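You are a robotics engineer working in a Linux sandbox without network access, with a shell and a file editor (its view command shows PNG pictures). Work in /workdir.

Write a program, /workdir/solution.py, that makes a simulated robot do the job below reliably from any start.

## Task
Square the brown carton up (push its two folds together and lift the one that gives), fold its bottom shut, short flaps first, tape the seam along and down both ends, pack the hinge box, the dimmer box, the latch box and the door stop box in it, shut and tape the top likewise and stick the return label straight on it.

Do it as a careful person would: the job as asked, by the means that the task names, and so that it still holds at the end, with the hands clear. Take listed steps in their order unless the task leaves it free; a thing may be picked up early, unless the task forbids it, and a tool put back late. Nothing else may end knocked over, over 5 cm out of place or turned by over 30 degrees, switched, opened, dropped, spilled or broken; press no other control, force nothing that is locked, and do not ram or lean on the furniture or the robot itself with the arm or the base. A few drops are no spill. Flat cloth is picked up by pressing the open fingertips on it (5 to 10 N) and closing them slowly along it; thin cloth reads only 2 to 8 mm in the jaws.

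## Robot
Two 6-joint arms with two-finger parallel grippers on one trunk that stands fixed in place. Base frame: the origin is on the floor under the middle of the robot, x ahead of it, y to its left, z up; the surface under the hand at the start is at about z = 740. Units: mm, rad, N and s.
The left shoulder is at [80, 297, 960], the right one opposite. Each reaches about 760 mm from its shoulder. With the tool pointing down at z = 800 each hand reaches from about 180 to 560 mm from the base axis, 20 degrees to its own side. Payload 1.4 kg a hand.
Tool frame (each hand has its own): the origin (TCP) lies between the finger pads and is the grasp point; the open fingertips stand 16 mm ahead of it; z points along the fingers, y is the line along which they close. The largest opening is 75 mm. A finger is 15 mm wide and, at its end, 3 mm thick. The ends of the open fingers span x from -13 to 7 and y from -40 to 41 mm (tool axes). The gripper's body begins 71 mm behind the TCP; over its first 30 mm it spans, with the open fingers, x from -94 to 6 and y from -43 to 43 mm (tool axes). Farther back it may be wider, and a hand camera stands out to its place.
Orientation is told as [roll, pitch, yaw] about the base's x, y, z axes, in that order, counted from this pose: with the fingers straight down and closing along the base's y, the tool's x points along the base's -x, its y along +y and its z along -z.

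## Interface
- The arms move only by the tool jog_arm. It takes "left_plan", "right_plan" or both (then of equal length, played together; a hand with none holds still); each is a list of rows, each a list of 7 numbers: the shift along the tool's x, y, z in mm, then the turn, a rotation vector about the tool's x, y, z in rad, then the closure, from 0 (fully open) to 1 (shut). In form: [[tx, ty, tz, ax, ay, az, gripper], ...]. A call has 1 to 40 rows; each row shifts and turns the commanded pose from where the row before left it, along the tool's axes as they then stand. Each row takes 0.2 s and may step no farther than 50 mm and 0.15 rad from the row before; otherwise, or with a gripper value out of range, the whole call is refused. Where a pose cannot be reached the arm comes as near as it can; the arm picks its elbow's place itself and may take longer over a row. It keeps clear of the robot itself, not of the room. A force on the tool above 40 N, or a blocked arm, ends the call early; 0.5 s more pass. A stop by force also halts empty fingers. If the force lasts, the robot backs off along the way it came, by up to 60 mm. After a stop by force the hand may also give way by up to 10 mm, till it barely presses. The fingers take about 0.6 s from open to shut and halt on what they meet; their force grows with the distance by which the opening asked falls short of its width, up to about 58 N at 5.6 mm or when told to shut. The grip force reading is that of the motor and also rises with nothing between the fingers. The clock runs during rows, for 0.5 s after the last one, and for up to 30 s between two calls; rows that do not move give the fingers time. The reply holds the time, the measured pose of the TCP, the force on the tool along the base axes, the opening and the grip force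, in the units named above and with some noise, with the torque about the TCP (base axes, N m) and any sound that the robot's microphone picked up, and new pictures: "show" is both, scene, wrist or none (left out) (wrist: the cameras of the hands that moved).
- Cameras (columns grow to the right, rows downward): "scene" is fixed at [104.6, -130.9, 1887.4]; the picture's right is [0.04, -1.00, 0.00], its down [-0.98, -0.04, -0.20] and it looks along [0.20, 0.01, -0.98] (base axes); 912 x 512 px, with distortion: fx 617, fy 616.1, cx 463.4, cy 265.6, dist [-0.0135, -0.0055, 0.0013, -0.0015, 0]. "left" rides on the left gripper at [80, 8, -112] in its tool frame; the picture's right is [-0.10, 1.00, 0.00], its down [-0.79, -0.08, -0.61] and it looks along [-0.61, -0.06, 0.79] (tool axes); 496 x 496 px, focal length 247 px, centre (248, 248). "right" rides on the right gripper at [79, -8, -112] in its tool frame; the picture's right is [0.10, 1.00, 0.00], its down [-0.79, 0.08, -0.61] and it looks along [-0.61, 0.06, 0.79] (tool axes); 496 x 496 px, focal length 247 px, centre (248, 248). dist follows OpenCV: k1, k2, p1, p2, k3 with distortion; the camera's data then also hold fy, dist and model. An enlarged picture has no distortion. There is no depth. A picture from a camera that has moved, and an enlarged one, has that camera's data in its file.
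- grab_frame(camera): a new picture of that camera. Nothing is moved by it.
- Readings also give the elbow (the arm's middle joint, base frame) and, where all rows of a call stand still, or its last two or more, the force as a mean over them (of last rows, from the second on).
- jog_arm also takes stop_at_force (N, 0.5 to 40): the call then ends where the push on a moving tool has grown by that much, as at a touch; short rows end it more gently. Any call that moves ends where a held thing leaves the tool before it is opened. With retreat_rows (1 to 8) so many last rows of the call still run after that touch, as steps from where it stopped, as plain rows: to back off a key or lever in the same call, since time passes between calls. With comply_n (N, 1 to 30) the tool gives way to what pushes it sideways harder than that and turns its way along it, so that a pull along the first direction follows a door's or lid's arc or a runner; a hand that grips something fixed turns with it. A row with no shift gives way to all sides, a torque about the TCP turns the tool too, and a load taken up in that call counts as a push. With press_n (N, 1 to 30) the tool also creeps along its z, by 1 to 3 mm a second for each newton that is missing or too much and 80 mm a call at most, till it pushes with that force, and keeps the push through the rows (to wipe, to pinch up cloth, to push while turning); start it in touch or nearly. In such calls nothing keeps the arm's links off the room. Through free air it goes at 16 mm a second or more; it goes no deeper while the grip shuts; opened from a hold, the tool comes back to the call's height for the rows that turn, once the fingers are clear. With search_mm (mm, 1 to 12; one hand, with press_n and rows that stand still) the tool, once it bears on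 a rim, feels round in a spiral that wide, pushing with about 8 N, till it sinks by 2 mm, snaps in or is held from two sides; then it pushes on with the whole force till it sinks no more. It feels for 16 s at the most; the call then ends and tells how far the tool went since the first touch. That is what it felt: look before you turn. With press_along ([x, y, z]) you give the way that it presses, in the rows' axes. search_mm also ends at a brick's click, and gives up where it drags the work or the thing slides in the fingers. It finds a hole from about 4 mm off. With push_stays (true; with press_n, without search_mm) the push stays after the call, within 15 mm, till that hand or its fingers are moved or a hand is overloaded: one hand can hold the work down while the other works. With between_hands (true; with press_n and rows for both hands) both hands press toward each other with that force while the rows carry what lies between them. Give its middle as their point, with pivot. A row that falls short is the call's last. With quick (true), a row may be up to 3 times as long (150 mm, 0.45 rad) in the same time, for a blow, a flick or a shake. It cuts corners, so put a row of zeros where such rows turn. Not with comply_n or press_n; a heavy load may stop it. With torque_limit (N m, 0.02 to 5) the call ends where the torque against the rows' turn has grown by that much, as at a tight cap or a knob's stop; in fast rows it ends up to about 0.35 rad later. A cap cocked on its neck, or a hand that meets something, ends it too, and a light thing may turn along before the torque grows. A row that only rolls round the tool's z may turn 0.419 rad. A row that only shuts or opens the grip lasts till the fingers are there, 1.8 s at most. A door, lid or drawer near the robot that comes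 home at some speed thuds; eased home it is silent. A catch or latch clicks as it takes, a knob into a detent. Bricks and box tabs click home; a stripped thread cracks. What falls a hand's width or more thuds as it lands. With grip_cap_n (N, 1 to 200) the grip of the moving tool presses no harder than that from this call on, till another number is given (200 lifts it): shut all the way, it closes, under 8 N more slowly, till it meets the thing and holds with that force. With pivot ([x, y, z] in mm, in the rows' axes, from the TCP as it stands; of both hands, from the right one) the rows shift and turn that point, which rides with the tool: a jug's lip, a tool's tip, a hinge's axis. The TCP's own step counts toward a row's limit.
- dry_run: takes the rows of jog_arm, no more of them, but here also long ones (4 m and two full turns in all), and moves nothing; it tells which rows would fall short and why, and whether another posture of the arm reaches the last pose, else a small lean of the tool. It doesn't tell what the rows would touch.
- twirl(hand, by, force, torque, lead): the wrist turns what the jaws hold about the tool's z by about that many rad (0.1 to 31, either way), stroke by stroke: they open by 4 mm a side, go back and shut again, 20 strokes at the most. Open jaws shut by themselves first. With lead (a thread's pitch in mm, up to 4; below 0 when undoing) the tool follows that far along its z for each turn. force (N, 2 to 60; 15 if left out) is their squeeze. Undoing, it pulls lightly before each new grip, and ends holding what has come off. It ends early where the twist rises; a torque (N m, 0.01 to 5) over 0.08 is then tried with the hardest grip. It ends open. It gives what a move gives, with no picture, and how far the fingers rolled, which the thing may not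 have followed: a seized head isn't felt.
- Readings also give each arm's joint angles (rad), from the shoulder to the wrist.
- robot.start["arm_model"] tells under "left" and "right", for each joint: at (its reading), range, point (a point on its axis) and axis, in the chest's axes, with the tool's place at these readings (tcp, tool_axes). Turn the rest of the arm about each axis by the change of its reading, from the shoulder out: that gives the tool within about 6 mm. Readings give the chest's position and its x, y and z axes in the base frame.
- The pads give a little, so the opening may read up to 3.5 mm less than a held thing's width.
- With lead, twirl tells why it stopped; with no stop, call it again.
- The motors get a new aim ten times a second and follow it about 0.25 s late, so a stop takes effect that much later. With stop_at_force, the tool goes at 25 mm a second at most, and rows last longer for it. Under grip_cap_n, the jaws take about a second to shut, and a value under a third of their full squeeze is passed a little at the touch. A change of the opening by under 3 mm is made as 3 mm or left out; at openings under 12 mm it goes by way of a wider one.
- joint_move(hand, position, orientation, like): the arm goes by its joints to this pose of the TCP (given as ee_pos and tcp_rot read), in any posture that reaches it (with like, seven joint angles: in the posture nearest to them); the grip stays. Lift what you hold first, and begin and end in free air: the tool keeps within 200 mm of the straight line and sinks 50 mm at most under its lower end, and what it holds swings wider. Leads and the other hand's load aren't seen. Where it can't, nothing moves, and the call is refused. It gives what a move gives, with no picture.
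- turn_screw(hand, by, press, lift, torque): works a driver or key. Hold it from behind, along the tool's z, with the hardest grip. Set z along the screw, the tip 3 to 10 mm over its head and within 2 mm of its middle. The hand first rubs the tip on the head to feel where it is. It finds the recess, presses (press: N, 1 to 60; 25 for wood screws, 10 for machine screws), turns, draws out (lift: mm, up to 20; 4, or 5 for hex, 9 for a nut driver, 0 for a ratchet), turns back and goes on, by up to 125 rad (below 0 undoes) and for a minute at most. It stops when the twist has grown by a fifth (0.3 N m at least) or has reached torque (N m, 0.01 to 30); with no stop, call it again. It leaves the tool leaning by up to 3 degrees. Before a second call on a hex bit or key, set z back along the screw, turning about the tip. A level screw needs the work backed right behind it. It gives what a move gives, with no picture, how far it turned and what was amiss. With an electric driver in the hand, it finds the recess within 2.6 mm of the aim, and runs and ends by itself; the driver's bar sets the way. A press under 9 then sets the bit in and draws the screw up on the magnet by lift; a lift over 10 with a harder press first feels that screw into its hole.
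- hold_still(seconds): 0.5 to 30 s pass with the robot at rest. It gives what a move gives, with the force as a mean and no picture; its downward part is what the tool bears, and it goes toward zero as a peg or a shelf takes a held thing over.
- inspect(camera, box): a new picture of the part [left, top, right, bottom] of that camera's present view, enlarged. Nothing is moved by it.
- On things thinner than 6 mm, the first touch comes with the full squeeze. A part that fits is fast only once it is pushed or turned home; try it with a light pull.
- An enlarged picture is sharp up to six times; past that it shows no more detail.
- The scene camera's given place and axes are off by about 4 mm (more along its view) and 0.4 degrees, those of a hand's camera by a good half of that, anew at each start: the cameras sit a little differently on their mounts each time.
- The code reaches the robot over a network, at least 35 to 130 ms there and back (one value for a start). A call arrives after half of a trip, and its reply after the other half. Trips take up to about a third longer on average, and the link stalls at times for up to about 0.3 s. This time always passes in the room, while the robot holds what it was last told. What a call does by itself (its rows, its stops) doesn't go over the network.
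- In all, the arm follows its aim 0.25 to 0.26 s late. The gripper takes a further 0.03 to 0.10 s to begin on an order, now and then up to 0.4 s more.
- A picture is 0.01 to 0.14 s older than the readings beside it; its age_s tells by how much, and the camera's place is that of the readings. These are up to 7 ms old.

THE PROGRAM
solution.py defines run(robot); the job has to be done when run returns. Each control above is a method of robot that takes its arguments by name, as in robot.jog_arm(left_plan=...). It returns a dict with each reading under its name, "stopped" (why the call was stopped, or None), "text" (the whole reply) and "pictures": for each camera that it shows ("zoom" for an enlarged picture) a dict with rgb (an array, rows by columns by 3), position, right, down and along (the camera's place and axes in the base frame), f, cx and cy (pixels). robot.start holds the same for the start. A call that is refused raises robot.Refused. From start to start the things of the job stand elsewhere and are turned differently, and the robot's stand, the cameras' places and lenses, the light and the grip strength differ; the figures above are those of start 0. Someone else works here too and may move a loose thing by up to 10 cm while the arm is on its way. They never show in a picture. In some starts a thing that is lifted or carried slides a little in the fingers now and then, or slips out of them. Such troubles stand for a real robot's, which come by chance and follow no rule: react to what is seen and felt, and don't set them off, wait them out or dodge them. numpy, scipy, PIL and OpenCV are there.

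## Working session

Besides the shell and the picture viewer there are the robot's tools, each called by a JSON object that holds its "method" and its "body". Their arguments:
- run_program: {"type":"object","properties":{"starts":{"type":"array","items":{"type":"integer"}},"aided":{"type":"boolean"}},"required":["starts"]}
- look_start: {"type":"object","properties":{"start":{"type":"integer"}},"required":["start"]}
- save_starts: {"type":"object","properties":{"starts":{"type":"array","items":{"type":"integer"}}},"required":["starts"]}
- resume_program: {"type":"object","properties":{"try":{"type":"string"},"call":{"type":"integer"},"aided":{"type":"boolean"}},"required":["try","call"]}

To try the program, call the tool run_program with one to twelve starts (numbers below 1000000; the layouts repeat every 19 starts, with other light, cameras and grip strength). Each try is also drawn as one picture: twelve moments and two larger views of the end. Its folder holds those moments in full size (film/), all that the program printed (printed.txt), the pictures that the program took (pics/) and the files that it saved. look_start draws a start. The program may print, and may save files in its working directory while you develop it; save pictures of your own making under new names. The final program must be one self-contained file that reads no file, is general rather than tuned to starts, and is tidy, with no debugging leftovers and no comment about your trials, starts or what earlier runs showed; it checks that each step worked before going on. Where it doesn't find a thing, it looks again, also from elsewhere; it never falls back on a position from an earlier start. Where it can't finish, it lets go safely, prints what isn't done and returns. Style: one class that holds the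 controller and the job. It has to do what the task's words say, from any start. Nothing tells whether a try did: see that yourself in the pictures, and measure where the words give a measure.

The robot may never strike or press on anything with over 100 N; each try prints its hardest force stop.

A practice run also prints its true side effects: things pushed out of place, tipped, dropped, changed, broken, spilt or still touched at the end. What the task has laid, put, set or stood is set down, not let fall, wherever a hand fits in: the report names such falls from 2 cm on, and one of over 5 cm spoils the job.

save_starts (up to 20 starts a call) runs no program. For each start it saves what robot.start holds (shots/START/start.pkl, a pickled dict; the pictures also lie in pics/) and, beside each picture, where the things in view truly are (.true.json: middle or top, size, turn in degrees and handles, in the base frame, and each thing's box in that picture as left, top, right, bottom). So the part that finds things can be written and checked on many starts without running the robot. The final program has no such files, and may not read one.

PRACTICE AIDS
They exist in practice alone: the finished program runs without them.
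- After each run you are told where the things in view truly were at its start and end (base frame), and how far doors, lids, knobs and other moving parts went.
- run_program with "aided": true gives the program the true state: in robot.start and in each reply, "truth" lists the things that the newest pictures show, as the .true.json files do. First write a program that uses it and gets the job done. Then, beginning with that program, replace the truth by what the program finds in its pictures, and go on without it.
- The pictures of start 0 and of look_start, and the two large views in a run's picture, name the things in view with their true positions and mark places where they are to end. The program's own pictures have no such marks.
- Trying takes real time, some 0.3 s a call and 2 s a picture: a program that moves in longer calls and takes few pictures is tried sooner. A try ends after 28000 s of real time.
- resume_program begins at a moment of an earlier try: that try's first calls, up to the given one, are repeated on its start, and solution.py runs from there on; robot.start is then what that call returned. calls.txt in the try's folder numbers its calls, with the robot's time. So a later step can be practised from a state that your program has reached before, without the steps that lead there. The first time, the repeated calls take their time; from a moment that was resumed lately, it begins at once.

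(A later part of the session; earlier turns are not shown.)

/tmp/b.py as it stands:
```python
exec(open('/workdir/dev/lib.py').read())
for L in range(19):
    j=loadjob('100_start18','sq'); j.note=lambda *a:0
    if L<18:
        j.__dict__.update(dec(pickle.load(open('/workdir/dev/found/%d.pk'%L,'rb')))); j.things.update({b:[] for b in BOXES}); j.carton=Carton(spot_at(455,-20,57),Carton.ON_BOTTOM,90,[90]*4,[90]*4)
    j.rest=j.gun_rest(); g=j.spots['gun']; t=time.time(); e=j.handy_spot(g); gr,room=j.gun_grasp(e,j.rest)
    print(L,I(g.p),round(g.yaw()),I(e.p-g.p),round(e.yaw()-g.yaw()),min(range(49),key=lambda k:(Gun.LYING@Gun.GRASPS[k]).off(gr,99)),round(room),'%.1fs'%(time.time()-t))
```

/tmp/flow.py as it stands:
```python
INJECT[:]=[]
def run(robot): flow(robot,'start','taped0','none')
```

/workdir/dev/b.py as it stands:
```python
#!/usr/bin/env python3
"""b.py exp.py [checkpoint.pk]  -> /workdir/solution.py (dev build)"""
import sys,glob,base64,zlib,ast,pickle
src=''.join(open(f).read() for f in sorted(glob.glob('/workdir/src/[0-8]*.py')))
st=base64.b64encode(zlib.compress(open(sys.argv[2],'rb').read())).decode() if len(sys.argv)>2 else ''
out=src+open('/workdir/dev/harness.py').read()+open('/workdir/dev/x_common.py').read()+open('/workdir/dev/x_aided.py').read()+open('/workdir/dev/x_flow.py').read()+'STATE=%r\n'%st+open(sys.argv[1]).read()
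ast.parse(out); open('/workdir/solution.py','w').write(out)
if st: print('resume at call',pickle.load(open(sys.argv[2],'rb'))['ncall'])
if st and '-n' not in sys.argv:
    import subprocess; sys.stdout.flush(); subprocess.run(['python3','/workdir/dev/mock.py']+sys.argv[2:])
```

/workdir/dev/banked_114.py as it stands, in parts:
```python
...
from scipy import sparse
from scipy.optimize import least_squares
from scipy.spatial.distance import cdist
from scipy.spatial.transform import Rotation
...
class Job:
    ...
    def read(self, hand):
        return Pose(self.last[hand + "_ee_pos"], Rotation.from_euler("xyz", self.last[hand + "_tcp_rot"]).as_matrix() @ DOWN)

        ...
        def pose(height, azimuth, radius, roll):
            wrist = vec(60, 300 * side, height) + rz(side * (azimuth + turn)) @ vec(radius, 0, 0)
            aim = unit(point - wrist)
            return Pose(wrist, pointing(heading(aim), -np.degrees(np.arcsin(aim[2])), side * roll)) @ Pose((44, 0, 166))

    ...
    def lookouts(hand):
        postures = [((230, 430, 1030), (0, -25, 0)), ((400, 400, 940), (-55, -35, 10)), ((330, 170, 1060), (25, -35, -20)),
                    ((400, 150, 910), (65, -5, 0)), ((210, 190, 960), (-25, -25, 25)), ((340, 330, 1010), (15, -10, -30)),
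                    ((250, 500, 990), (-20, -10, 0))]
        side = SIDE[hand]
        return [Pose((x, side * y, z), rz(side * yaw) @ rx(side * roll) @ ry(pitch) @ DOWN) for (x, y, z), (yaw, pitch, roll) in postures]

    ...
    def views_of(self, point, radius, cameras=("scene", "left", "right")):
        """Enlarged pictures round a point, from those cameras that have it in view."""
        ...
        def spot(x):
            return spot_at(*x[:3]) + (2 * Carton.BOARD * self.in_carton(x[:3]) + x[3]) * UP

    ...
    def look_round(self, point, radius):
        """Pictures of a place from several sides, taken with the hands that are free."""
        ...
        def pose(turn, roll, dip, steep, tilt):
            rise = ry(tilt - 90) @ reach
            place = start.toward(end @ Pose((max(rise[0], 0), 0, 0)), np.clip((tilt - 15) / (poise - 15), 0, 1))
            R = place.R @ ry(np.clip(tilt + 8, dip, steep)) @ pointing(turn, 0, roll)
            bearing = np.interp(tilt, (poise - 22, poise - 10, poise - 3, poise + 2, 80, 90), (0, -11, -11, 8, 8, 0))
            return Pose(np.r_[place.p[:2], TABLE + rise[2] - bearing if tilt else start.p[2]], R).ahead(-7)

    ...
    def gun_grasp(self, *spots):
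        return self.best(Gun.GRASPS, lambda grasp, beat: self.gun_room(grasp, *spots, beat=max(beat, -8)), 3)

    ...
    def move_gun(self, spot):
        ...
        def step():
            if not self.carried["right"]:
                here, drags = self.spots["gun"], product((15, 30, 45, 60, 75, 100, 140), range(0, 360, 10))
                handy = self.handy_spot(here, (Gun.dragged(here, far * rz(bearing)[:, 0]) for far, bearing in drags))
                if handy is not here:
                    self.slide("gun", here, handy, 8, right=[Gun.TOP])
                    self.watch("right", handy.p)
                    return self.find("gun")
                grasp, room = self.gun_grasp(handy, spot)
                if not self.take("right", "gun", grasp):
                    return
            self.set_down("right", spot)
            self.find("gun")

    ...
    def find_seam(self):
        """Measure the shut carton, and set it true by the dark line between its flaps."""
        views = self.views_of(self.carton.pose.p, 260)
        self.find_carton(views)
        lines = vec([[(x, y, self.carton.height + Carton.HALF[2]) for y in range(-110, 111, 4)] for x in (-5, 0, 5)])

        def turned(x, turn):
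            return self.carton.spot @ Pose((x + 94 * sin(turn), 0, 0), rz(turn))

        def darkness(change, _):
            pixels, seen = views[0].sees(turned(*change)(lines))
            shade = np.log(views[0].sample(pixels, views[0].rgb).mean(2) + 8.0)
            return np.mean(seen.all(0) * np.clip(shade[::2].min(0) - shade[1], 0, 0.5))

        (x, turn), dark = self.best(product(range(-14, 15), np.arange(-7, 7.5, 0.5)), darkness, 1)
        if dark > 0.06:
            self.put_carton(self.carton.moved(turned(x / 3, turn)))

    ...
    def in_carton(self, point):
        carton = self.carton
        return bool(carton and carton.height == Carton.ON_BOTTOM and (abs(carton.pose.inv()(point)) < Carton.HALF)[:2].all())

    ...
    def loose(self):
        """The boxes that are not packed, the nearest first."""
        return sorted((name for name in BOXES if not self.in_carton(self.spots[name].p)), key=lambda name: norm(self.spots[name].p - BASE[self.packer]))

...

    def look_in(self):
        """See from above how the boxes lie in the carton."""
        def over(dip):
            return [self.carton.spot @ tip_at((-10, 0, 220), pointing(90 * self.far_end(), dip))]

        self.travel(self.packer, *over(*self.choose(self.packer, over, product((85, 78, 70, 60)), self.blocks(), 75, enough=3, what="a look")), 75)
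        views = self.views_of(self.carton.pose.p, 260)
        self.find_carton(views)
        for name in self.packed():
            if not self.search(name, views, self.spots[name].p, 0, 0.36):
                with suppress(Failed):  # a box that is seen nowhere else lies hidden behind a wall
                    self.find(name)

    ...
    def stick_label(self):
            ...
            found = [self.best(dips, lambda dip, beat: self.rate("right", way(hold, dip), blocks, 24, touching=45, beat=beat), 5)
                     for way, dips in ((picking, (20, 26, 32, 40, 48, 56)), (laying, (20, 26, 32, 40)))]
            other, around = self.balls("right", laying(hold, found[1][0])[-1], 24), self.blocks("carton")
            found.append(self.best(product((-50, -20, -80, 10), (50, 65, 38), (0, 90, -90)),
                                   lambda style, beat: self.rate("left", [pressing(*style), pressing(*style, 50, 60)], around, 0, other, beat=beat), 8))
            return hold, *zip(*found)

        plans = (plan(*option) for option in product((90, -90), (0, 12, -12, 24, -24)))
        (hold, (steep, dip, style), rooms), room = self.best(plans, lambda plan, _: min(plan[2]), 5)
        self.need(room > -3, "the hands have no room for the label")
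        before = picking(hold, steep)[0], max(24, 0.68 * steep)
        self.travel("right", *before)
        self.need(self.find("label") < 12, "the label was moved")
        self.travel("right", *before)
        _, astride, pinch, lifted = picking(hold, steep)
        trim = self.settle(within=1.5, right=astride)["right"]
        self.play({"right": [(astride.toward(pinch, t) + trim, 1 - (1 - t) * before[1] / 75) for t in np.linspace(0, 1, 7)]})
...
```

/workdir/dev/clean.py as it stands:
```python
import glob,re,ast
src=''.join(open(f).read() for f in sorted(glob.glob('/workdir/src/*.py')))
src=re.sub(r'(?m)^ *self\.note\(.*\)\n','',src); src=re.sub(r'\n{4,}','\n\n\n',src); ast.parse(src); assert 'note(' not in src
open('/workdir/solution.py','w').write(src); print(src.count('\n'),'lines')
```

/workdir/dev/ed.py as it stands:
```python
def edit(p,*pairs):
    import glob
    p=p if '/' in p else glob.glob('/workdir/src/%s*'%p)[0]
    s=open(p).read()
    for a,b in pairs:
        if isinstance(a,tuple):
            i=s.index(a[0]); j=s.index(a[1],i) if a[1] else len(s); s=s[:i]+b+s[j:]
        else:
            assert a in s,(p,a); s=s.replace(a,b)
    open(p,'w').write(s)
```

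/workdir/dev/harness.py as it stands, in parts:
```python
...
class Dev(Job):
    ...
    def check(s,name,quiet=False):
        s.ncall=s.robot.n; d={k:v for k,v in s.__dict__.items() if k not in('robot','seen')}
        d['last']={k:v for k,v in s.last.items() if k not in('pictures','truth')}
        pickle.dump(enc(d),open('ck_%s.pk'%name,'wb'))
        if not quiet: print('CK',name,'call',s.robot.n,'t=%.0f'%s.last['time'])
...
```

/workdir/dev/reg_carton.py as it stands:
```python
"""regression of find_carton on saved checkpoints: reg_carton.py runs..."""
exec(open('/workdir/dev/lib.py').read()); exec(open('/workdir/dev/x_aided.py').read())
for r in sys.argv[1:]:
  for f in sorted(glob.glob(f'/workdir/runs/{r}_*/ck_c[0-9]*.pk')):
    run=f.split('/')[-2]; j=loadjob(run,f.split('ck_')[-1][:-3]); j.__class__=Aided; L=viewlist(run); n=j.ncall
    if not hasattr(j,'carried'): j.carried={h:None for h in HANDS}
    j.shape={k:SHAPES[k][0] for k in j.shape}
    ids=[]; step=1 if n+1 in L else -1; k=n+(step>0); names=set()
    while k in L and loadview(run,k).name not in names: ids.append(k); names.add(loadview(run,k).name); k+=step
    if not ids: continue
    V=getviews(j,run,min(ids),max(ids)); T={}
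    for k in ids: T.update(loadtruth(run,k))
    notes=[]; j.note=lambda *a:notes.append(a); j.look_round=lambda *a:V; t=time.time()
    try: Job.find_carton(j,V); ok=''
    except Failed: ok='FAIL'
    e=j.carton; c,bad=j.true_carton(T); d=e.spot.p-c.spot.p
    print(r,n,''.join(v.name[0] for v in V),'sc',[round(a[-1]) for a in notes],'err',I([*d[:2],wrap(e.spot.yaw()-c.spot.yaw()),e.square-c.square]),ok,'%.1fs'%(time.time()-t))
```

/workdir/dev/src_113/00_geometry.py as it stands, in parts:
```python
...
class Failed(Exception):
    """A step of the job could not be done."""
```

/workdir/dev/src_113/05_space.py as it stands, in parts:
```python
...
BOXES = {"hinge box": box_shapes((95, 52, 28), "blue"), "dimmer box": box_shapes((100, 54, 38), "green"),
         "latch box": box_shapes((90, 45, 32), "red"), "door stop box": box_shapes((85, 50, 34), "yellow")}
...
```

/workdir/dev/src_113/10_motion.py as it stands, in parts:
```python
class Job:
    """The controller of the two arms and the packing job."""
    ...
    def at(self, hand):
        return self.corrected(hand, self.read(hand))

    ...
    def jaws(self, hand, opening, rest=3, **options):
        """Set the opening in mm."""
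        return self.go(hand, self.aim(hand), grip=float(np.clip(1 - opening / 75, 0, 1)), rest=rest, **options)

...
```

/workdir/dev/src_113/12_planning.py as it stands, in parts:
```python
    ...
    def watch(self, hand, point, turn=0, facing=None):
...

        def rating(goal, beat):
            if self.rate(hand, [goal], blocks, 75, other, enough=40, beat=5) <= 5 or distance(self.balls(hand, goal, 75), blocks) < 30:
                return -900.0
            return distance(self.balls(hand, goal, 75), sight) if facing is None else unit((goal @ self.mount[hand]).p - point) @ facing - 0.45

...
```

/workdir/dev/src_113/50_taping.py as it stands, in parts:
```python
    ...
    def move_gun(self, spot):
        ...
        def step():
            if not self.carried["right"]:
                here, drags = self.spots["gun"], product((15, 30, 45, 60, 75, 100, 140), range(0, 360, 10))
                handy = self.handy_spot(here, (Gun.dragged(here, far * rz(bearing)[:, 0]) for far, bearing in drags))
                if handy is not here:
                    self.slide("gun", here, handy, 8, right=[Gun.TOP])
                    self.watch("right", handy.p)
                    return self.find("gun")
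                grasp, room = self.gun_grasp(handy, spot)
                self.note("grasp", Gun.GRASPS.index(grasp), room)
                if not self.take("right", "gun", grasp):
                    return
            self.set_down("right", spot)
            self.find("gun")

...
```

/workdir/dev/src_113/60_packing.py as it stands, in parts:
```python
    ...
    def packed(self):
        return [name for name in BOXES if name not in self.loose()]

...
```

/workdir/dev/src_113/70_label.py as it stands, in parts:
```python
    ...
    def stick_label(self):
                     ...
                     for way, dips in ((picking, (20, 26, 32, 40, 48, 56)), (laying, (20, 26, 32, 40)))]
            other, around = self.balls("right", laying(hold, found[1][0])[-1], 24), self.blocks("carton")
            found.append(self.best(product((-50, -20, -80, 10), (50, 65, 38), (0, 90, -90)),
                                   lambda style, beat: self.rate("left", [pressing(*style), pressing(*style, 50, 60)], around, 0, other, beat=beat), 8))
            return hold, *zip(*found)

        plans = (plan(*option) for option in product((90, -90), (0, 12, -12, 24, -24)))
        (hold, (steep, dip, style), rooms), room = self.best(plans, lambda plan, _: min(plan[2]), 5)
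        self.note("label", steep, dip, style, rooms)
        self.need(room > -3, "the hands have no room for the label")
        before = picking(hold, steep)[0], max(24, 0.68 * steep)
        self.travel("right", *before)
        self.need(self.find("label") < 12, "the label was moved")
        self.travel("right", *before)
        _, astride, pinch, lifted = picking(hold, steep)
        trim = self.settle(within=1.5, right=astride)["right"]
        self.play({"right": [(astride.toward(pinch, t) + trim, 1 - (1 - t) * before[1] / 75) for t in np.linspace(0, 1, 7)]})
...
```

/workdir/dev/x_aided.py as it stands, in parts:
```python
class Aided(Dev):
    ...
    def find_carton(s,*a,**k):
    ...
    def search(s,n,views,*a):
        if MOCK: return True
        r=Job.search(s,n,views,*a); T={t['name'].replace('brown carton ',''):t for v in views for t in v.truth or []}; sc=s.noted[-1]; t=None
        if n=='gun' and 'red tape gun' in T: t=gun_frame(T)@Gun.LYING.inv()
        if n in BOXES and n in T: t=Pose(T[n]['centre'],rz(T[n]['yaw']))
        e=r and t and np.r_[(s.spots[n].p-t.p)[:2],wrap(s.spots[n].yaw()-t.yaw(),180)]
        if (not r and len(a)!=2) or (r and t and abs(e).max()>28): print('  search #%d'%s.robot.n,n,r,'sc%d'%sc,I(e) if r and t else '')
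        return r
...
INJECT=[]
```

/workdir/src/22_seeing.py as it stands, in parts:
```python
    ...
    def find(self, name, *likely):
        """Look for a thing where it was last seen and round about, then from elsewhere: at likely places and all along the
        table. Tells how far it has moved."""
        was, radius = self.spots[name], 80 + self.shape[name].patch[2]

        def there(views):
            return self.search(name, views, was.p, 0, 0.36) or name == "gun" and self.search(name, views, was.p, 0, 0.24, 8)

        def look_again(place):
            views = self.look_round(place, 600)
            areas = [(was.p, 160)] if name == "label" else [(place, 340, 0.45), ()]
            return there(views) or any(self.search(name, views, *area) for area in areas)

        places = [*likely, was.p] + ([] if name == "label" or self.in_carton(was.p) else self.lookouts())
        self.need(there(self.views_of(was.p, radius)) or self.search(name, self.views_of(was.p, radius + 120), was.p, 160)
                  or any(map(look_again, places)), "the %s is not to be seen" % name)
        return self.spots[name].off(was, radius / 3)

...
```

```bash
cd /workdir && (timeout 560 python3 dev/reg_carton.py 113 108 102 > /tmp/reg_new.txt 2>&1 &) ; grep -lE "left the tool|slipped out|arm was stopped|not seen in the hand" runs/0[7-9]*/printed.txt runs/1*/printed.txt | while read f; do echo "== $f"; grep -E -A3 "left the tool|slipped out|arm was stopped|not seen in the hand" $f | cut -c1-130 | head -7; done; sed -n 31,47p dev/x_aided.py
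```

```text
== runs/072_start7/printed.txt
  [741] the label is not seen in the hand
While sticking the label on, the label is not seen in the hand.
  search #756 label False sc-43 
  search #759 label False sc12 
  search #768 label True sc29 
== runs/074_start14/printed.txt
  [745] STOP stopped in row 5 (right hand): the held thing left the tool; the commanded pose is now the
  [746] the gun slipped out
While moving the tape gun, the gun slipped out.
  search #751 gun False sc-32 
  gun moved 174.3 #754
DONE label #845
== runs/074_start5/printed.txt
  [234] STOP stopped in row 31 (right hand): the held thing left the tool; the commanded pose is now th
While shutting and taping, the right arm was stopped on its way.
  search #240 gun False sc-48 
  search #242 gun False sc-13 
  search #251 gun False sc18 
== runs/074_start6/printed.txt
  [740] STOP stopped in row 5 (right hand): the held thing left the tool; the commanded pose is now the
  [741] the gun slipped out
While moving the tape gun, the gun slipped out.
  gun moved 9.4 #769
DONE label #832
== runs/080_start15/printed.txt
  [217] STOP stopped in row 11 (right hand): the held thing left the tool; the commanded pose is now th
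!! right the near flap [32, -62, 0] -25 (0.0s)
While shutting and taping, no room for the near flap.
  [237] a flap was missed
== runs/080_start16/printed.txt
  [719] STOP stopped in row 7 (right hand): the held thing left the tool; the commanded pose is now the
  [720] the gun slipped out
While moving the tape gun, the gun slipped out.
  gun moved 16.0 #725
  [779] STOP stopped in row 1 (right hand): the force on the tool passed its limit at 62 N (the reading
  [780] a hand met too much resistance
== runs/080_start17/printed.txt
  [216] STOP stopped in row 7 (right hand): the held thing left the tool; the commanded pose is now the
  !! room right -13.7 call 226
While shutting and taping, out of reach.
While shutting and taping, the carton is not to be seen.
== runs/080_start2/printed.txt
  [215] STOP stopped in row 11 (right hand): the held thing left the tool; the commanded pose is now th
!! right the near flap [32, -62, 0] -53 (0.0s)
While shutting and taping, no room for the near flap.
  [235] a flap was missed
== runs/080_start5/printed.txt
  [624] the door stop box is not seen in the hand
FAILED in packed #624 IndexError('tuple index out of range') [('repeat', 1244), ('pack_next', 1942), ('set_down', 1196), ('find_he
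== runs/081_start15/printed.txt
  [228] STOP stopped in row 5 (right hand): the held thing left the tool; the commanded pose is now the
  [230] the gun slipped out
While taking the tape gun, the gun slipped out.
 carton #250 (482,-20,57) sq89 sc83 err(-8,7,-1,2) (90,90,90,90) (0,0,0,0) BAD11
  [273] the right hand was held back
While shutting and taping, the right hand was held back.
== runs/081_start17/printed.txt
  [214] STOP stopped in row 11 (right hand): the held thing left the tool; the commanded pose is now th
  !! room right -7.8 call 223
  !! room right -2.6 call 232
  [234] the right hand was held back
== runs/083_start15/printed.txt
  [230] STOP stopped in row 6 (right hand): the held thing left the tool; the commanded pose is now the
  [232] the gun slipped out
While taking the tape gun, the gun slipped out.
  gun moved 12.2 #237
  [246] STOP stopped in row 5 (right hand): the held thing left the tool; the commanded pose is now the
  [248] the gun slipped out
While taking the tape gun, the gun slipped out.
== runs/083_start16/printed.txt
  [616] STOP stopped in row 6 (right hand): the held thing left the tool; the commanded pose is now the
  [618] the gun slipped out
While taking the tape gun, the gun slipped out.
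  gun moved 8.8 #739
DONE label #802
== runs/083_start2/printed.txt
  [206] STOP stopped in row 7 (right hand): the held thing left the tool; the commanded pose is now the
!! right the near flap [32, -62, 0] -50 (0.0s)
While shutting and taping, no room for the near flap.
  [226] a flap was missed
== runs/083_start8/printed.txt
  [380] STOP stopped in row 4 (left hand): the held thing left the tool; the commanded pose is now the 
While packing, the left arm was stopped on its way.
  hinge box moved 47.9 #385
DONE label #788
== runs/085_start2/printed.txt
  [204] STOP stopped in row 4 (right hand): the held thing left the tool; the commanded pose is now the
  [228] the left hand was held back
While shutting and taping, the left hand was held back.
# right the near flap [32, -62, 0] 3 (0.0s)
== runs/087_start19/printed.txt
  [724] STOP stopped in row 7 (right hand): the held thing left the tool; the commanded pose is now the
  [726] the gun slipped out
While taking the tape gun, the gun slipped out.
  gun moved 14.7 #731
  gun moved 10.8 #848
DONE label #911
== runs/087_start25/printed.txt
  [126] STOP stopped in row 5 (right hand): the held thing left the tool; the commanded pose is now the
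  [127] the gun slipped out
While moving the tape gun, the gun slipped out.
  hinge box moved 15.4 #435
  hinge box moved 12.8 #563
DONE label #827
== runs/087_start26/printed.txt
  [394] STOP stopped in row 7 (left hand): the held thing left the tool; the commanded pose is now the 
While packing, the left arm was stopped on its way.
  hinge box moved 164.5 #411
  search #449 hinge box True sc32 (-4,13,-63)
  hinge box moved 71.3 #449
--
  [517] STOP stopped in row 6 (left hand): the held thing left the tool; the commanded pose is now the 
== runs/087_start28/printed.txt
  [178] STOP stopped in row 8 (right hand): the held thing left the tool; the commanded pose is now the
  !! room right -16.0 call 195
While shutting and taping, out of reach.
  !! room right -16.0 call 209
== runs/088_start24/printed.txt
  [696] the gun is not seen in the hand
FAILED in taped1 #696 IndexError('tuple index out of range') [('repeat', 1275), ('seal', 1901), ('tape', 1845), ('find_held', 2430
== runs/088_start28/printed.txt
  [234] STOP stopped in row 12 (right hand): the held thing left the tool; the commanded pose is now th
While shutting and taping, the right arm was stopped on its way.
  search #253 gun False sc12 
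  [254] the gun is not to be seen
While shutting and taping, the gun is not to be seen.
== runs/088_start34/printed.txt
  [230] STOP stopped in row 9 (right hand): the held thing left the tool; the commanded pose is now the
While shutting and taping, the right arm was stopped on its way.
  gun moved 137.1 #240
  [264] the left hand was held back
While shutting and taping, the left hand was held back.
== runs/090_start34/printed.txt
  [231] STOP stopped in row 3 (right hand): the held thing left the tool; the commanded pose is now the
  [233] the gun slipped out
While fetching the tape gun, the gun slipped out.
  gun moved 36.6 #238
  !! room right -2.6 call 367
  latch box moved 8.6 #470
== runs/090_start38/printed.txt
  [378] STOP stopped in row 39 (right hand): the held thing left the tool; the commanded pose is now th
While moving the tape gun, the right arm was stopped on its way.
  gun moved 63.6 #386
  dimmer box moved 14.5 #555
!! grasp 0 -6
== runs/095_start18/printed.txt
FAILED in cal #29 Failed('the left arm was stopped on its way') [('find_all', 2520), ('find_all', 1147), ('<genexpr>', 1147), ('lo
== runs/095_start37/printed.txt
FAILED in cal #29 Failed('the left arm was stopped on its way') [('find_all', 2520), ('find_all', 1147), ('<genexpr>', 1147), ('lo
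== runs/096_start18/printed.txt
While sliding the carton round, the right arm was stopped on its way.
  [182] SHORT , approached as far as the arm can: row 7 (row 7: the arm would meet the robot's body; short by 4.0 mm and 0.0 rad)
right joints allow a tur
While sliding the carton round, the right arm was stopped on its way.
  !! room left -3.7 call 184
  [193] SHORT , approached as far as the arm can: row 7 (row 7: the arm would meet the robot's body; short by 4.0 mm and 0.017 rad
right joints allow a t
== runs/098_start18/printed.txt
While moving the tape gun, the right arm was stopped on its way.
!! grasp 1 -19
  [249] SHORT , approached as far as the arm can: row 2 (row 2: the arm would meet the robot's body; short by 28.0 mm and 0.087 ra
right joints allow a 
While moving the tape gun, the right arm was stopped on its way.
!! grasp 1 -19
  [253] STOP stopped in row 2 (right hand): the force on the tool passed its limit at 47 N (the reading
== runs/098_start37/printed.txt
While moving the tape gun, the right arm was stopped on its way.
!! grasp 1 -17
  [246] SHORT , approached as far as the arm can: row 2 (row 2: the arm would meet the robot's body; short by 28.0 mm and 0.105 ra
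right joints allow a 
While moving the tape gun, the right arm was stopped on its way.
!! grasp 1 -17
  [250] SHORT , approached as far as the arm can: row 2 (row 2: the arm would meet the robot's body; short by 30.0 mm and 0.052 ra
== runs/098_start50/printed.txt
  [45] STOP stopped in row 4 (left hand): the held thing left the tool; the commanded pose is now the 
  [46] the latch box slipped out
While making room, the latch box slipped out.
  latch box moved 122.1 #54
  held #671 gun [-1.8  0.1 -9.6 -1.1 11.3  0. ] 63.2
  gun moved 9.1 #738
== runs/098_start53/printed.txt
  [771] STOP stopped in row 6 (right hand): the held thing left the tool; the commanded pose is now the
  [772] the gun slipped out
While moving the tape gun, the gun slipped out.
  gun moved 11.3 #777
DONE label #868
== runs/100_start18/printed.txt
While making room, the right arm was stopped on its way.
  !! room right -5.1 call 123
  !! room right -2.0 call 124
  door stop box moved 9.9 #160
== runs/101_start18/printed.txt
  [853] STOP stopped in row 7 (right hand): the held thing left the tool; the commanded pose is now the
  [855] the gun slipped out
While fetching the tape gun, the gun slipped out.
  gun moved 16.7 #860
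DONE label #1042
== runs/102_start61/printed.txt
  [394] STOP stopped in row 6 (left hand): the held thing left the tool; the commanded pose is now the 
  [395] the hinge box slipped out
While packing, the hinge box slipped out.
  search #458 dimmer box False sc34 
  [523] the latch box was missed
While packing, the latch box was missed.
== runs/102_start74/printed.txt
  [106] STOP stopped in row 7 (right hand): the held thing left the tool; the commanded pose is now the
  [107] the gun slipped out
While moving the tape gun, the gun slipped out.
  gun moved 16.6 #112
  [442] STOP stopped in row 6 (left hand): the held thing left the tool; the commanded pose is now the 
While packing, the left arm was stopped on its way.
  search #447 dimmer box False sc-39 
== runs/102_start75/printed.txt
  [282] the gun is not seen in the hand
While moving the tape gun, the gun is not seen in the hand.
!! grasp 10 -2
  [315] the gun is not seen in the hand
While moving the tape gun, the gun is not seen in the hand.
  gun moved 8.8 #332
!! grasp 4 0
== runs/107_start1001/printed.txt
While packing, the dimmer box slipped out.
The carton is packed, taped and labelled.
== runs/107_start1005/printed.txt
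While packing, the dimmer box slipped out.
The carton is packed, taped and labelled.
== runs/107_start1008/printed.txt
While packing, the left arm was stopped on its way.
While packing, the latch box slipped out.
The carton is packed, taped and labelled.
== runs/108_start1008/printed.txt
  [417] STOP stopped in row 8 (left hand): the held thing left the tool; the commanded pose is now the 
  [418] the hinge box slipped out
While packing, the hinge box slipped out.
  hinge box moved 10.1 #423
  search #454 dimmer box False sc23 
  dimmer box moved 8.0 #457
--
== runs/114_start1018/printed.txt
While packing, the dimmer box slipped out.
The carton is packed, taped and labelled.
== runs/115_start1063/printed.txt
  [79] STOP stopped in row 13 (right hand): the held thing left the tool; the commanded pose is now th
While making room, the right arm was stopped on its way.
  search #83 hinge box False sc-47 
  search #96 hinge box False sc-49 
  search #96 hinge box False sc13 
    def find(s,n):
        if MOCK: return 0
        d=Job.find(s,n)
        if d>8: P(' ',n,'moved',d,'#%d'%s.robot.n)
        return d
    def search(s,n,views,*a):
        if MOCK: return True
        r=Job.search(s,n,views,*a); T={t['name'].replace('brown carton ',''):t for v in views for t in v.truth or []}; sc=s.noted[-1]; t=None
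        if n=='gun' and 'red tape gun' in T: t=gun_frame(T)@Gun.LYING.inv()
        if n in BOXES and n in T: t=Pose(T[n]['centre'],rz(T[n]['yaw']))
        e=r and t and np.r_[(s.spots[n].p-t.p)[:2],wrap(s.spots[n].yaw()-t.yaw(),180)]
        if (not r and len(a)!=2) or (r and t and abs(e).max()>28): print('  search #%d'%s.robot.n,n,r,'sc%d'%sc,I(e) if r and t else '')
        return r
    def taped(s): return Job.taped(s) if not MOCK else (Job.taped(s),s.carton.upper.min()>85)[1]
    def labelled(s):
        s.nlab=getattr(s,'nlab',0)+1; return Job.labelled(s) if not MOCK else s.nlab>1
    def span(s): return Job.span(s) if not MOCK else -10*s.robot.n
```

```bash
cd /workdir && python3 - <<'E'
exec(open('/workdir/dev/ed.py').read())
edit('22',
("""            views = self.look_round(place, 600)
            areas =""","""            views = self.views_into() if self.in_carton(place) and name in self.loose() else self.look_round(place, 600)
            areas ="""),
("""        places = [*likely, was.p] + ([] if name == "label" or self.in_carton(was.p) else self.lookouts())
""","""        places = [*likely, was.p] + ([] if name == "label" or self.in_carton(was.p) else [self.carton.spot.p, *self.lookouts()])
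"""),
("at likely places and all along the\n        table.","at likely places, in the carton and\n        all along the table."))
edit('60',
('''    def look_in(self):
        """See from above how the boxes lie in the carton."""
''','''    def views_into(self):
        """Pictures of the open carton, one of them from above."""
'''),
('''        views = self.views_of(self.carton.pose.p, 260)
        self.find_carton(views)
''','''        return self.views_of(self.carton.pose.p, 260)

    def look_in(self):
        """See how the boxes lie in the carton."""
        views = self.views_into()
        self.find_carton(views)
'''))
edit('00',("from scipy.optimize import least_squares\n",""))
edit('70',("style), rooms), room","style), _), room"),("style, rooms)","style, room)"))
edit('50',("grasp, room = self.gun_grasp(handy, spot)","grasp, _ = self.gun_grasp(handy, spot)"),("Gun.GRASPS.index(grasp), room)","Gun.GRASPS.index(grasp), _)"))
E
sed -i '1i from scipy.optimize import least_squares' dev/harness.py
sed -i 's/    def find(s,n):/    def find(s,n,*a):/; s/d=Job.find(s,n)$/d=Job.find(s,n,*a)/' dev/x_aided.py
python3 - <<'E'
import ast
s=open('/workdir/dev/banked_114.py').read(); t=ast.parse(s)
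for f in ast.walk(t):
    if isinstance(f,ast.FunctionDef) and f.name=='rating':
        if 'beat' in [a.arg for a in f.args.args] and 'beat' not in {x.id for x in ast.walk(f) if isinstance(x,ast.Name)}: print(f.lineno)
E
cat dev/f.sh; cat dev/x_flow.py; sed -n 1,8p dev/x_aided.py; wc -l /tmp/reg_new.txt
```

```text
945
#!/bin/bash
# f.sh run from to [verbose steps] [-n];  INJ="'near 56B','yawT'" injects faults
echo "INJECT[:]=[$INJ]
def run(robot): flow(robot,'$2','$3','${4:-all}')" > /tmp/flow.py
if [ $2 = start ]; then python3 /workdir/dev/b.py /tmp/flow.py; else
python3 /workdir/dev/b.py /tmp/flow.py /workdir/runs/$1*/ck_$2.pk $5 | grep -v '^# '; fi
KEYS='start cal sq stand taped0 up packed taped1 home label'.split()
def flow(robot,a,b,verbose='all'):
    s=Aided(robot); S=dict(zip(KEYS[1:],[f for _,f in s.stages()]))
    s.shape={n:next(x for x in SHAPES[n] if (x.looks[0].size==s.shape[n].looks[0].size).all()) for n in s.shape}
    try:
        for k in KEYS[KEYS.index(a)+1:KEYS.index(b)+1]:
            s.verbose=verbose=='all' or k in verbose.split(); S[k](); s.check(k,True); s.note('STAGE '+k)
        print('DONE',b,'#%d'%s.robot.n)
    except Exception as e:
        if MOCK: raise
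        print('FAILED in',k,'#%d'%s.robot.n,repr(e),[(f.name,f.lineno) for f in traceback.extract_tb(e.__traceback__)][2:7])
    return s
class Aided(Dev):
    flipped=property(lambda s:s.carton.lower.min()>80)
    def look(s,*a):
        v=Dev.look(s,*a); s.seen={**getattr(s,'seen',{}),**{t['name'].replace('brown carton ',''):t for t in v.truth or []}}; return v
    def play(s,*a,**k): s.seen={}; return Dev.play(s,*a,**k)
    def true_carton(s,T):
        c=s.carton; K={'left':0,'right':1,'back':3 if s.flipped else 2,'front':2 if s.flipped else 3}; T=dict(T); up,lo=c.upper.copy(),c.lower.copy(); sq=c.square
        if 'brown carton' in T: T['front wall']=T['brown carton']
0 /tmp/reg_new.txt
```

```bash
cd /workdir && sed -i 's/        def rating(goal, beat):/        def rating(goal, _):/' src/12_planning.py && grep -n INJECT dev/*.py | grep -v banked | cut -c1-200; sed -n 51,57p dev/x_aided.py
```

```text
dev/mockall.py:31:    INJECT[:]=eval('['+os.environ.get('INJ','')+']')
dev/x_aided.py:62:        if key in INJECT: INJECT.remove(key); print('  INJECT',key,s.robot.n); return True
dev/x_aided.py:68:INJECT=[]
    def find_held(s,h):
        if MOCK: return
        s.check('g%03d'%s.robot.n,True)
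        try: Job.find_held(s,h)
        finally:
            if s.noted[0]=='held' and (abs(s.noted[1]).max()>9 or s.noted[2]<40): P('  held #%d'%s.robot.n,s.carried[h],*s.noted[1:])
    def find_seam(s):
```

```bash
cd /workdir && python3 - <<'E'
p='/workdir/dev/x_aided.py'; s=open(p).read()
s=s.replace("""        s.check('g%03d'%s.robot.n,True)
        try: Job.find_held""","""        s.check('g%03d'%s.robot.n,True)
        if s.carried[h] in BOXES:
            key=('dropin%d'%len(s.packed())) if s.in_carton(s.at(h).p) else 'dropout'
            if key in INJECT: INJECT.remove(key); print('  INJECT',key,s.robot.n); s.jaws(h,70); raise Failed('test drop')
        try: Job.find_held""")
open(p,'w').write(s)
E
while pgrep -f reg_carton >/dev/null; do sleep 5; done
python3 - <<'E'
import re,numpy as np
def rd(f): return [(l.split()[:2],eval(re.search(r'sc (\[.*\])',l)[1]),np.array(eval(re.search(r'err (\(.*\))',l)[1])),'FAIL' in l) for l in open(f) if ' err ' in l and l.rstrip().endswith('s')]
A,B=rd('/tmp/reg_old.txt'),rd('/tmp/reg_new.txt'); print(len(A),len(B))
n=0
for a,b in zip(A,B):
    assert a[0]==b[0]
    if abs(a[2]-b[2]).max()>2 or a[3]!=b[3] or (np.argmax(a[1])!=np.argmax(b[1]) and abs(a[2]-b[2]).max()>1): print(a,b)
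E
```

```text
484 484
(['108', '145'], [46, 50], array([-9,  0, -2, -4]), False) (['108', '145'], [66], array([-8, -6, -1,  0]), False)
(['108', '428'], [53, 72], array([  5, -21,  -2,   0]), False) (['108', '428'], [75], array([  7, -22,  -3,   1]), False)
(['108', '338'], [58, 59], array([  6, -14,  -3,  -2]), False) (['108', '338'], [70], array([  5, -18,  -2,   0]), False)
(['102', '143'], [64], array([ 4, -2, -1, -1]), False) (['102', '143'], [73], array([ 5, -7, -1,  2]), False)
(['102', '159'], [59, 59], array([ 4, 14,  1, -2]), False) (['102', '159'], [63], array([ 5, 10,  2,  1]), False)
```

```bash
cd /workdir && INJ="'dropin0','dropin3'" dev/f.sh 115_start1013 taped0 label none -n
```

```text
resume at call 367
```

{"method": "resume_program", "body": {"try": "115_start1013", "call": 368, "aided": true}}

```text
start 1013: the program ran to its end; ended at 1164 s after 513 calls; force stops 0; side effects: returns hinges was dropped, not set down; returns latch was dropped, not set down; picture: runs/116_start1013/film.png
truly, at the start (base frame, mm): brown carton middle [405.0, 155.0, 742.0], turned -93.0 degrees; hinge box middle [349.0, 374.0, 754.0], turned -88.0 degrees; brown carton inside top [361.0, 157.0, 828.0], turned -93.0 degrees; dimmer box middle [531.0, 391.0, 759.0], turned 120.0 degrees; latch box middle [664.0, 255.0, 756.0], turned -96.0 degrees; door stop box middle [622.0, 99.0, 757.0], turned -71.0 degrees; return label middle [459.0, -424.0, 815.0], turned -70.0 degrees; label feeder middle [484.0, -415.0, 777.0], turned -70.0 degrees; brown carton left bottom flap middle [317.0, 194.0, 749.0], turned to 0.0 degrees (shut 90.0, open 0.0); red tape gun middle [459.0, -214.0, 769.0], turned -7.0 degrees; brown carton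 left wall middle [407.0, 190.0, 749.0], turned to 2.0 degrees (shut 90.0, open 0.0); brown carton front bottom flap middle [311.0, 159.0, 742.0], turned to 0.0 degrees (shut 90.0, open 0.0); brown carton left top flap middle [497.0, 186.0, 749.0], turned to 0.0 degrees (shut 90.0, open 0.0); brown carton front top flap middle [499.0, 151.0, 742.0], turned to 0.0 degrees (shut 90.0, open 0.0); brown carton right bottom flap middle [306.0, -46.0, 745.0], turned to -0.0 degrees (shut 90.0, open 0.0); brown carton right wall middle [396.0, -50.0, 745.0], turned to 2.0 degrees (shut 90.0, open 0.0)
truly, at the end (base frame, mm): brown carton middle [442.0, 71.0, 792.0], turned 8.0 degrees; return label middle [463.0, -60.0, 845.0], turned -82.0 degrees; brown carton back top flap middle [462.0, -58.0, 843.0], turned to 90.2 degrees (shut 90.0, open 0.0); brown carton left top flap middle [377.0, -25.0, 839.0], turned to 90.0 degrees (shut 90.0, open 0.0); red tape gun middle [467.0, -212.0, 769.0], turned -6.0 degrees; brown carton back wall middle [468.0, -101.0, 792.0], turned to 90.7 degrees (shut 90.0, open 0.0); brown carton front top flap middle [448.0, 28.0, 843.0], turned to 90.2 degrees (shut 90.0, open 0.0); brown carton left wall middle [334.0, -32.0, 792.0], turned to 89.3 degrees (shut 90.0, open 0.0); label feeder middle [484.0, -415.0, 777.0], turned -70.0 degrees; brown carton right top flap middle [533.0, -4.0, 839.0], turned to 90.0 degrees (shut 90.0, open 0.0); brown carton left bottom flap middle [377.0, -25.0, 745.0], turned to 89.7 degrees (shut 90.0, open 0.0); brown carton right wall middle [575.0, 2.0, 792.0], turned to 89.3 degrees (shut 90.0, open 0.0)
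truly, parts that move: brown carton left bottom flap turns from 90 (shut) to 0 (open) degrees: 0 at the start, 0 to 141.7 on the way, 89.7 at the end; brown carton left wall turns from 90 (shut) to 0 (open) degrees: 2 at the start, 2 to 135 on the way, 89.3 at the end; brown carton front bottom flap turns from 90 (shut) to 0 (open) degrees: 0 at the start, -23.2 to 90.3 on the way, 90 at the end; brown carton left top flap turns from 90 (shut) to 0 (open) degrees: 0 at the start, -1 to 122.1 on the way, 90 at the end; brown carton front top flap turns from 90 (shut) to 0 (open) degrees: 0 at the start, -14.8 to 90.3 on the way, 90.2 at the end; brown carton right bottom flap turns from 90 (shut) to 0 (open) degrees: -0 at the start, -0 to 133.4 on the way, 89.7 at the end; brown carton right wall turns from 90 (shut) to 0 (open) degrees: 2 at the start, 2 to 135 on the way, 89.3 at the end; brown carton right top flap turns from 90 (shut) to 0 (open) degrees: -0 at the start, -1.4 to 130.6 on the way, 90 at the end
  INJECT dropin0 434
While packing, test drop.
  search #439 hinge box False sc-40 
  search #445 hinge box False sc-22 
  hinge box moved 333.3 #445
  door stop box moved 64.4 #452
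  INJECT dropin3 567
While packing, test drop.
  search #572 latch box False sc0 
  search #578 latch box False sc-43 
  latch box moved 376.1 #578
  [687] STOP stopped in row 5 (right hand): the held thing left the tool; the commanded pose is now the
  [689] the gun slipped out
While fetching the tape gun, the gun slipped out.
DONE label #880
```

```bash
cd /workdir && INJ="'dropout','dropout'" dev/f.sh 0 start cal none
```

```text
(no output)
```

{"method": "run_program", "body": {"starts": [1063], "aided": true}}

```text
start 1063: the program ran to its end; ended at 1 s after 1 calls; force stops 0; side effects: none; picture: runs/117_start1063/film.png
truly, at the start (base frame, mm): hinge box middle [347.0, 65.0, 754.0], turned -134.0 degrees; brown carton inside top [243.0, -140.0, 828.0], turned -133.0 degrees; dimmer box middle [461.0, -278.0, 759.0], turned -146.0 degrees; latch box middle [417.0, 6.0, 756.0], turned -101.0 degrees; door stop box middle [578.0, -145.0, 757.0], turned 43.0 degrees; return label middle [-12.0, -621.0, 815.0], turned -133.0 degrees; brown carton back top flap middle [228.0, -359.0, 752.0], turned to 0.0 degrees (shut 90.0, open 0.0); brown carton front top flap middle [344.0, -235.0, 742.0], turned to 0.0 degrees (shut 90.0, open 0.0); brown carton left top flap middle [365.0, -207.0, 749.0], turned to 0.0 degrees (shut 90.0, open 0.0); brown carton back wall middle [159.0, -295.0, 752.0], turned to 178.0 degrees (shut 90.0, open 0.0); brown carton left wall middle [300.0, -145.0, 749.0], turned to 2.0 degrees (shut 90.0, open 0.0); leaflet middle [475.0, -476.0, 873.0], turned -133.0 degrees; brown carton back bottom flap middle [91.0, -230.0, 752.0], turned to 0.0 degrees (shut 90.0, open 0.0); brown carton front bottom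 flap middle [208.0, -107.0, 742.0], turned to 0.0 degrees (shut 90.0, open 0.0); brown carton left bottom flap middle [235.0, -84.0, 749.0], turned to 0.0 degrees (shut 90.0, open 0.0); red tape gun middle [21.0, -468.0, 769.0], turned -41.0 degrees
truly, at the end (base frame, mm): hinge box middle [347.0, 65.0, 754.0], turned -134.0 degrees; brown carton inside top [243.0, -140.0, 828.0], turned -133.0 degrees; dimmer box middle [461.0, -278.0, 759.0], turned -146.0 degrees; latch box middle [417.0, 6.0, 756.0], turned -101.0 degrees; door stop box middle [578.0, -145.0, 757.0], turned 43.0 degrees; return label middle [-12.0, -621.0, 815.0], turned -133.0 degrees; brown carton back top flap middle [228.0, -359.0, 752.0], turned to 0.0 degrees (shut 90.0, open 0.0); brown carton front top flap middle [344.0, -235.0, 742.0], turned to 0.0 degrees (shut 90.0, open 0.0); brown carton left top flap middle [365.0, -207.0, 749.0], turned to 0.0 degrees (shut 90.0, open 0.0); brown carton back wall middle [159.0, -295.0, 752.0], turned to 178.0 degrees (shut 90.0, open 0.0); brown carton left wall middle [300.0, -145.0, 749.0], turned to 2.0 degrees (shut 90.0, open 0.0); leaflet middle [475.0, -476.0, 873.0], turned -133.0 degrees; brown carton back bottom flap middle [91.0, -230.0, 752.0], turned to 0.0 degrees (shut 90.0, open 0.0); brown carton front bottom flap middle [208.0, -107.0, 742.0], turned to 0.0 degrees (shut 90.0, open 0.0); brown carton left bottom flap middle [235.0, -84.0, 749.0], turned to 0.0 degrees (shut 90.0, open 0.0); red tape gun middle [21.0, -468.0, 769.0], turned -41.0 degrees
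truly, parts that move: brown carton back top flap turns from 90 (shut) to 0 (open) degrees: 0 at the start, 0 to 0 on the way, 0 at the end; brown carton front top flap turns from 90 (shut) to 0 (open) degrees: 0 at the start, 0 to 0 on the way, 0 at the end; brown carton left top flap turns from 90 (shut) to 0 (open) degrees: 0 at the start, 0 to 0 on the way, 0 at the end; brown carton back wall turns from 90 (shut) to 0 (open) degrees: 178 at the start, 178 to 178 on the way, 178 at the end; brown carton left wall turns from 90 (shut) to 0 (open) degrees: 2 at the start, 2 to 2 on the way, 2 at the end; brown carton back bottom flap turns from 90 (shut) to 0 (open) degrees: 0 at the start, 0 to 0 on the way, 0 at the end; brown carton front bottom flap turns from 90 (shut) to 0 (open) degrees: 0 at the start, 0 to 0 on the way, 0 at the end; brown carton left bottom flap turns from 90 (shut) to 0 (open) degrees: 0 at the start, 0 to 0 on the way, 0 at the end
FAILED in cal #1 TypeError('Job.lookouts() takes 1 positional argument but 2 were given') [('survey', 1086)]
```

```bash
cd /workdir && sed -i 's/lookouts/along_table/g' src/22_seeing.py && cat src/*.py | sed -n '/^class Job/,$p' | grep -oE '^    def \w+' | sort | uniq -d; grep -n "lookouts\|along_table" src/*.py | cut -c1-120; INJ="'dropout','dropout'" dev/f.sh 0 start cal none
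```

```text
src/20_calibration.py:121:    def lookouts(hand):
src/20_calibration.py:132:        for left, right in zip(*map(self.lookouts, HANDS)):
src/20_calibration.py:143:        for pose in self.lookouts(hand)[::-1]:
src/22_seeing.py:104:    def along_table(self):
src/22_seeing.py:121:        places = [*likely, was.p] + ([] if name == "label" or self.in_carton(was.p) else [self.cart
src/22_seeing.py:135:            self.need(self.search(name, views) or any(look_again(name, place) for place in self.alo
```

{"method": "run_program", "body": {"starts": [1063], "aided": true}}

```text
start 1063: the program ran to its end; ended at 249 s after 146 calls; force stops 0; side effects: returns dimmer was dropped, not set down; hinge box was let fall 5 cm into its place; dimmer box was let fall 7 cm into its place; picture: runs/118_start1063/film.png
truly, at the start (base frame, mm): hinge box middle [347.0, 65.0, 754.0], turned -134.0 degrees; brown carton inside top [243.0, -140.0, 828.0], turned -133.0 degrees; dimmer box middle [461.0, -278.0, 759.0], turned -146.0 degrees; latch box middle [417.0, 6.0, 756.0], turned -101.0 degrees; door stop box middle [578.0, -145.0, 757.0], turned 43.0 degrees; return label middle [-12.0, -621.0, 815.0], turned -133.0 degrees; brown carton back top flap middle [228.0, -359.0, 752.0], turned to 0.0 degrees (shut 90.0, open 0.0); brown carton front top flap middle [344.0, -235.0, 742.0], turned to 0.0 degrees (shut 90.0, open 0.0); brown carton left top flap middle [365.0, -207.0, 749.0], turned to 0.0 degrees (shut 90.0, open 0.0); brown carton back wall middle [159.0, -295.0, 752.0], turned to 178.0 degrees (shut 90.0, open 0.0); brown carton left wall middle [300.0, -145.0, 749.0], turned to 2.0 degrees (shut 90.0, open 0.0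); leaflet middle [475.0, -476.0, 873.0], turned -133.0 degrees; brown carton back bottom flap middle [91.0, -230.0, 752.0], turned to 0.0 degrees (shut 90.0, open 0.0); brown carton front bottom flap middle [208.0, -107.0, 742.0], turned to 0.0 degrees (shut 90.0, open 0.0); brown carton left bottom flap middle [235.0, -84.0, 749.0], turned to 0.0 degrees (shut 90.0, open 0.0); red tape gun middle [21.0, -468.0, 769.0], turned -41.0 degrees
truly, at the end (base frame, mm): brown carton middle [276.0, -171.0, 742.0], turned -133.0 degrees; hinge box middle [164.0, -725.0, 754.0], turned 100.0 degrees; brown carton inside top [243.0, -140.0, 828.0], turned -133.0 degrees; dimmer box middle [230.0, -644.0, 759.0], turned 116.0 degrees; latch box middle [73.0, -823.0, 756.0], turned 91.0 degrees; door stop box middle [275.0, -753.0, 757.0], turned 14.0 degrees; return label middle [-12.0, -621.0, 815.0], turned -133.0 degrees; label feeder middle [7.0, -639.0, 777.0], turned -133.0 degrees; leaflet middle [475.0, -476.0, 873.0], turned -133.0 degrees; red tape gun middle [21.0, -468.0, 769.0], turned -41.0 degrees; brown carton left bottom flap middle [235.0, -84.0, 749.0], turned to 0.0 degrees (shut 90.0, open 0.0); brown carton front bottom flap middle [208.0, -107.0, 742.0], turned to 0.0 degrees (shut 90.0, open 0.0); brown carton back top flap middle [228.0, -359.0, 752.0], turned to 0.0 degrees (shut 90.0, open 0.0); brown carton left wall middle [300.0, -145.0, 749.0], turned to 2.0 degrees (shut 90.0, open 0.0)
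truly, parts that move: brown carton back top flap turns from 90 (shut) to 0 (open) degrees: 0 at the start, 0 to 0 on the way, 0 at the end; brown carton front top flap turns from 90 (shut) to 0 (open) degrees: 0 at the start, 0 to 0 on the way, 0 at the end; brown carton left top flap turns from 90 (shut) to 0 (open) degrees: 0 at the start, 0 to 0 on the way, 0 at the end; brown carton back wall turns from 90 (shut) to 0 (open) degrees: 178 at the start, 178 to 178 on the way, 178 at the end; brown carton left wall turns from 90 (shut) to 0 (open) degrees: 2 at the start, 2 to 2 on the way, 2 at the end; brown carton back bottom flap turns from 90 (shut) to 0 (open) degrees: 0 at the start, 0 to 0 on the way, 0 at the end; brown carton front bottom flap turns from 90 (shut) to 0 (open) degrees: 0 at the start, 0 to 0 on the way, 0 at the end; brown carton left bottom flap turns from 90 (shut) to 0 (open) degrees: 0 at the start, 0 to 0 on the way, 0 at the end
  INJECT dropout 56
While making room, test drop.
  search #61 dimmer box False sc-47 
  search #71 dimmer box False sc-48 
  search #71 dimmer box False sc40 
  dimmer box moved 456.9 #71
  INJECT dropout 82
While making room, test drop.
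  search #86 hinge box False sc-46 
  search #94 hinge box False sc-47 
  search #94 hinge box True sc57 (-31,-7,-5)
  hinge box moved 819.3 #94
  [107] STOP stopped in row 6 (right hand): the held thing left the tool; the commanded pose is now the
While making room, the right arm was stopped on its way.
  search #110 latch box False sc-46 
  search #120 latch box False sc-47 
  search #120 latch box True sc78 (-34,-3,-4)
  latch box moved 905.7 #120
  door stop box moved 8.8 #123
DONE cal #146
```

```bash
cd /workdir && sed -i 's/(place, 340, 0.45)/(place, 340, 0.36)/' src/22_seeing.py && python3 dev/clean.py && cp -r src dev/src_119 && cp solution.py dev/cand_119.py && diff dev/banked_114.py solution.py | grep '^>' | cut -c1-170; python3 -c "import solution"
```

```text
2447 lines
>         def rating(goal, _):
>     def along_table(self):
>         """Places along the table, from the leaflet if it has been seen."""
>         return [self.spots.get("leaflet", spot_at(720, 0, 0))(-270, y, 0) for y in (-330, 330, 0)]
> 
>     def find(self, name, *likely):
>         """Look for a thing where it was last seen and round about, then from elsewhere: at likely places, in the carton and
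>         all along the table. Tells how far it has moved."""
>         def look_again(place):
>             views = self.views_into() if self.in_carton(place) and name in self.loose() else self.look_round(place, 600)
>             areas = [(was.p, 160)] if name == "label" else [(place, 340, 0.36), ()]
>             return there(views) or any(self.search(name, views, *area) for area in areas)
>         places = [*likely, was.p] + ([] if name == "label" or self.in_carton(was.p) else [self.carton.spot.p, *self.along_table()])
>                   or any(map(look_again, places)), "the %s is not to be seen" % name)
>             self.need(self.search(name, views) or any(look_again(name, place) for place in self.along_table()), "the %s is not to be seen" % name)
>             x, score = max((fit(views, lambda x: guess.moved(spot_at(*x[:3]), x[3]).blocks(), seeds, (40, 40, 20, loose), reach)
>                             for reach in ((30,) if ring else (30, 9))), key=lambda f: f[1])
>         under = {self.carried[h]: vec(*self.at(h).p[:2], TABLE) for h in hands if self.carried[h]}
>         for name, place in under.items():
>             self.find(name, place)
>                 grasp, _ = self.gun_grasp(handy, spot)
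>     def views_into(self):
>         """Pictures of the open carton, one of them from above."""
>         return self.views_of(self.carton.pose.p, 260)
> 
>     def look_in(self):
>         """See how the boxes lie in the carton."""
>         views = self.views_into()
>         (hold, (steep, dip, style), _), room = self.best(plans, lambda plan, _: min(plan[2]), 5)
```

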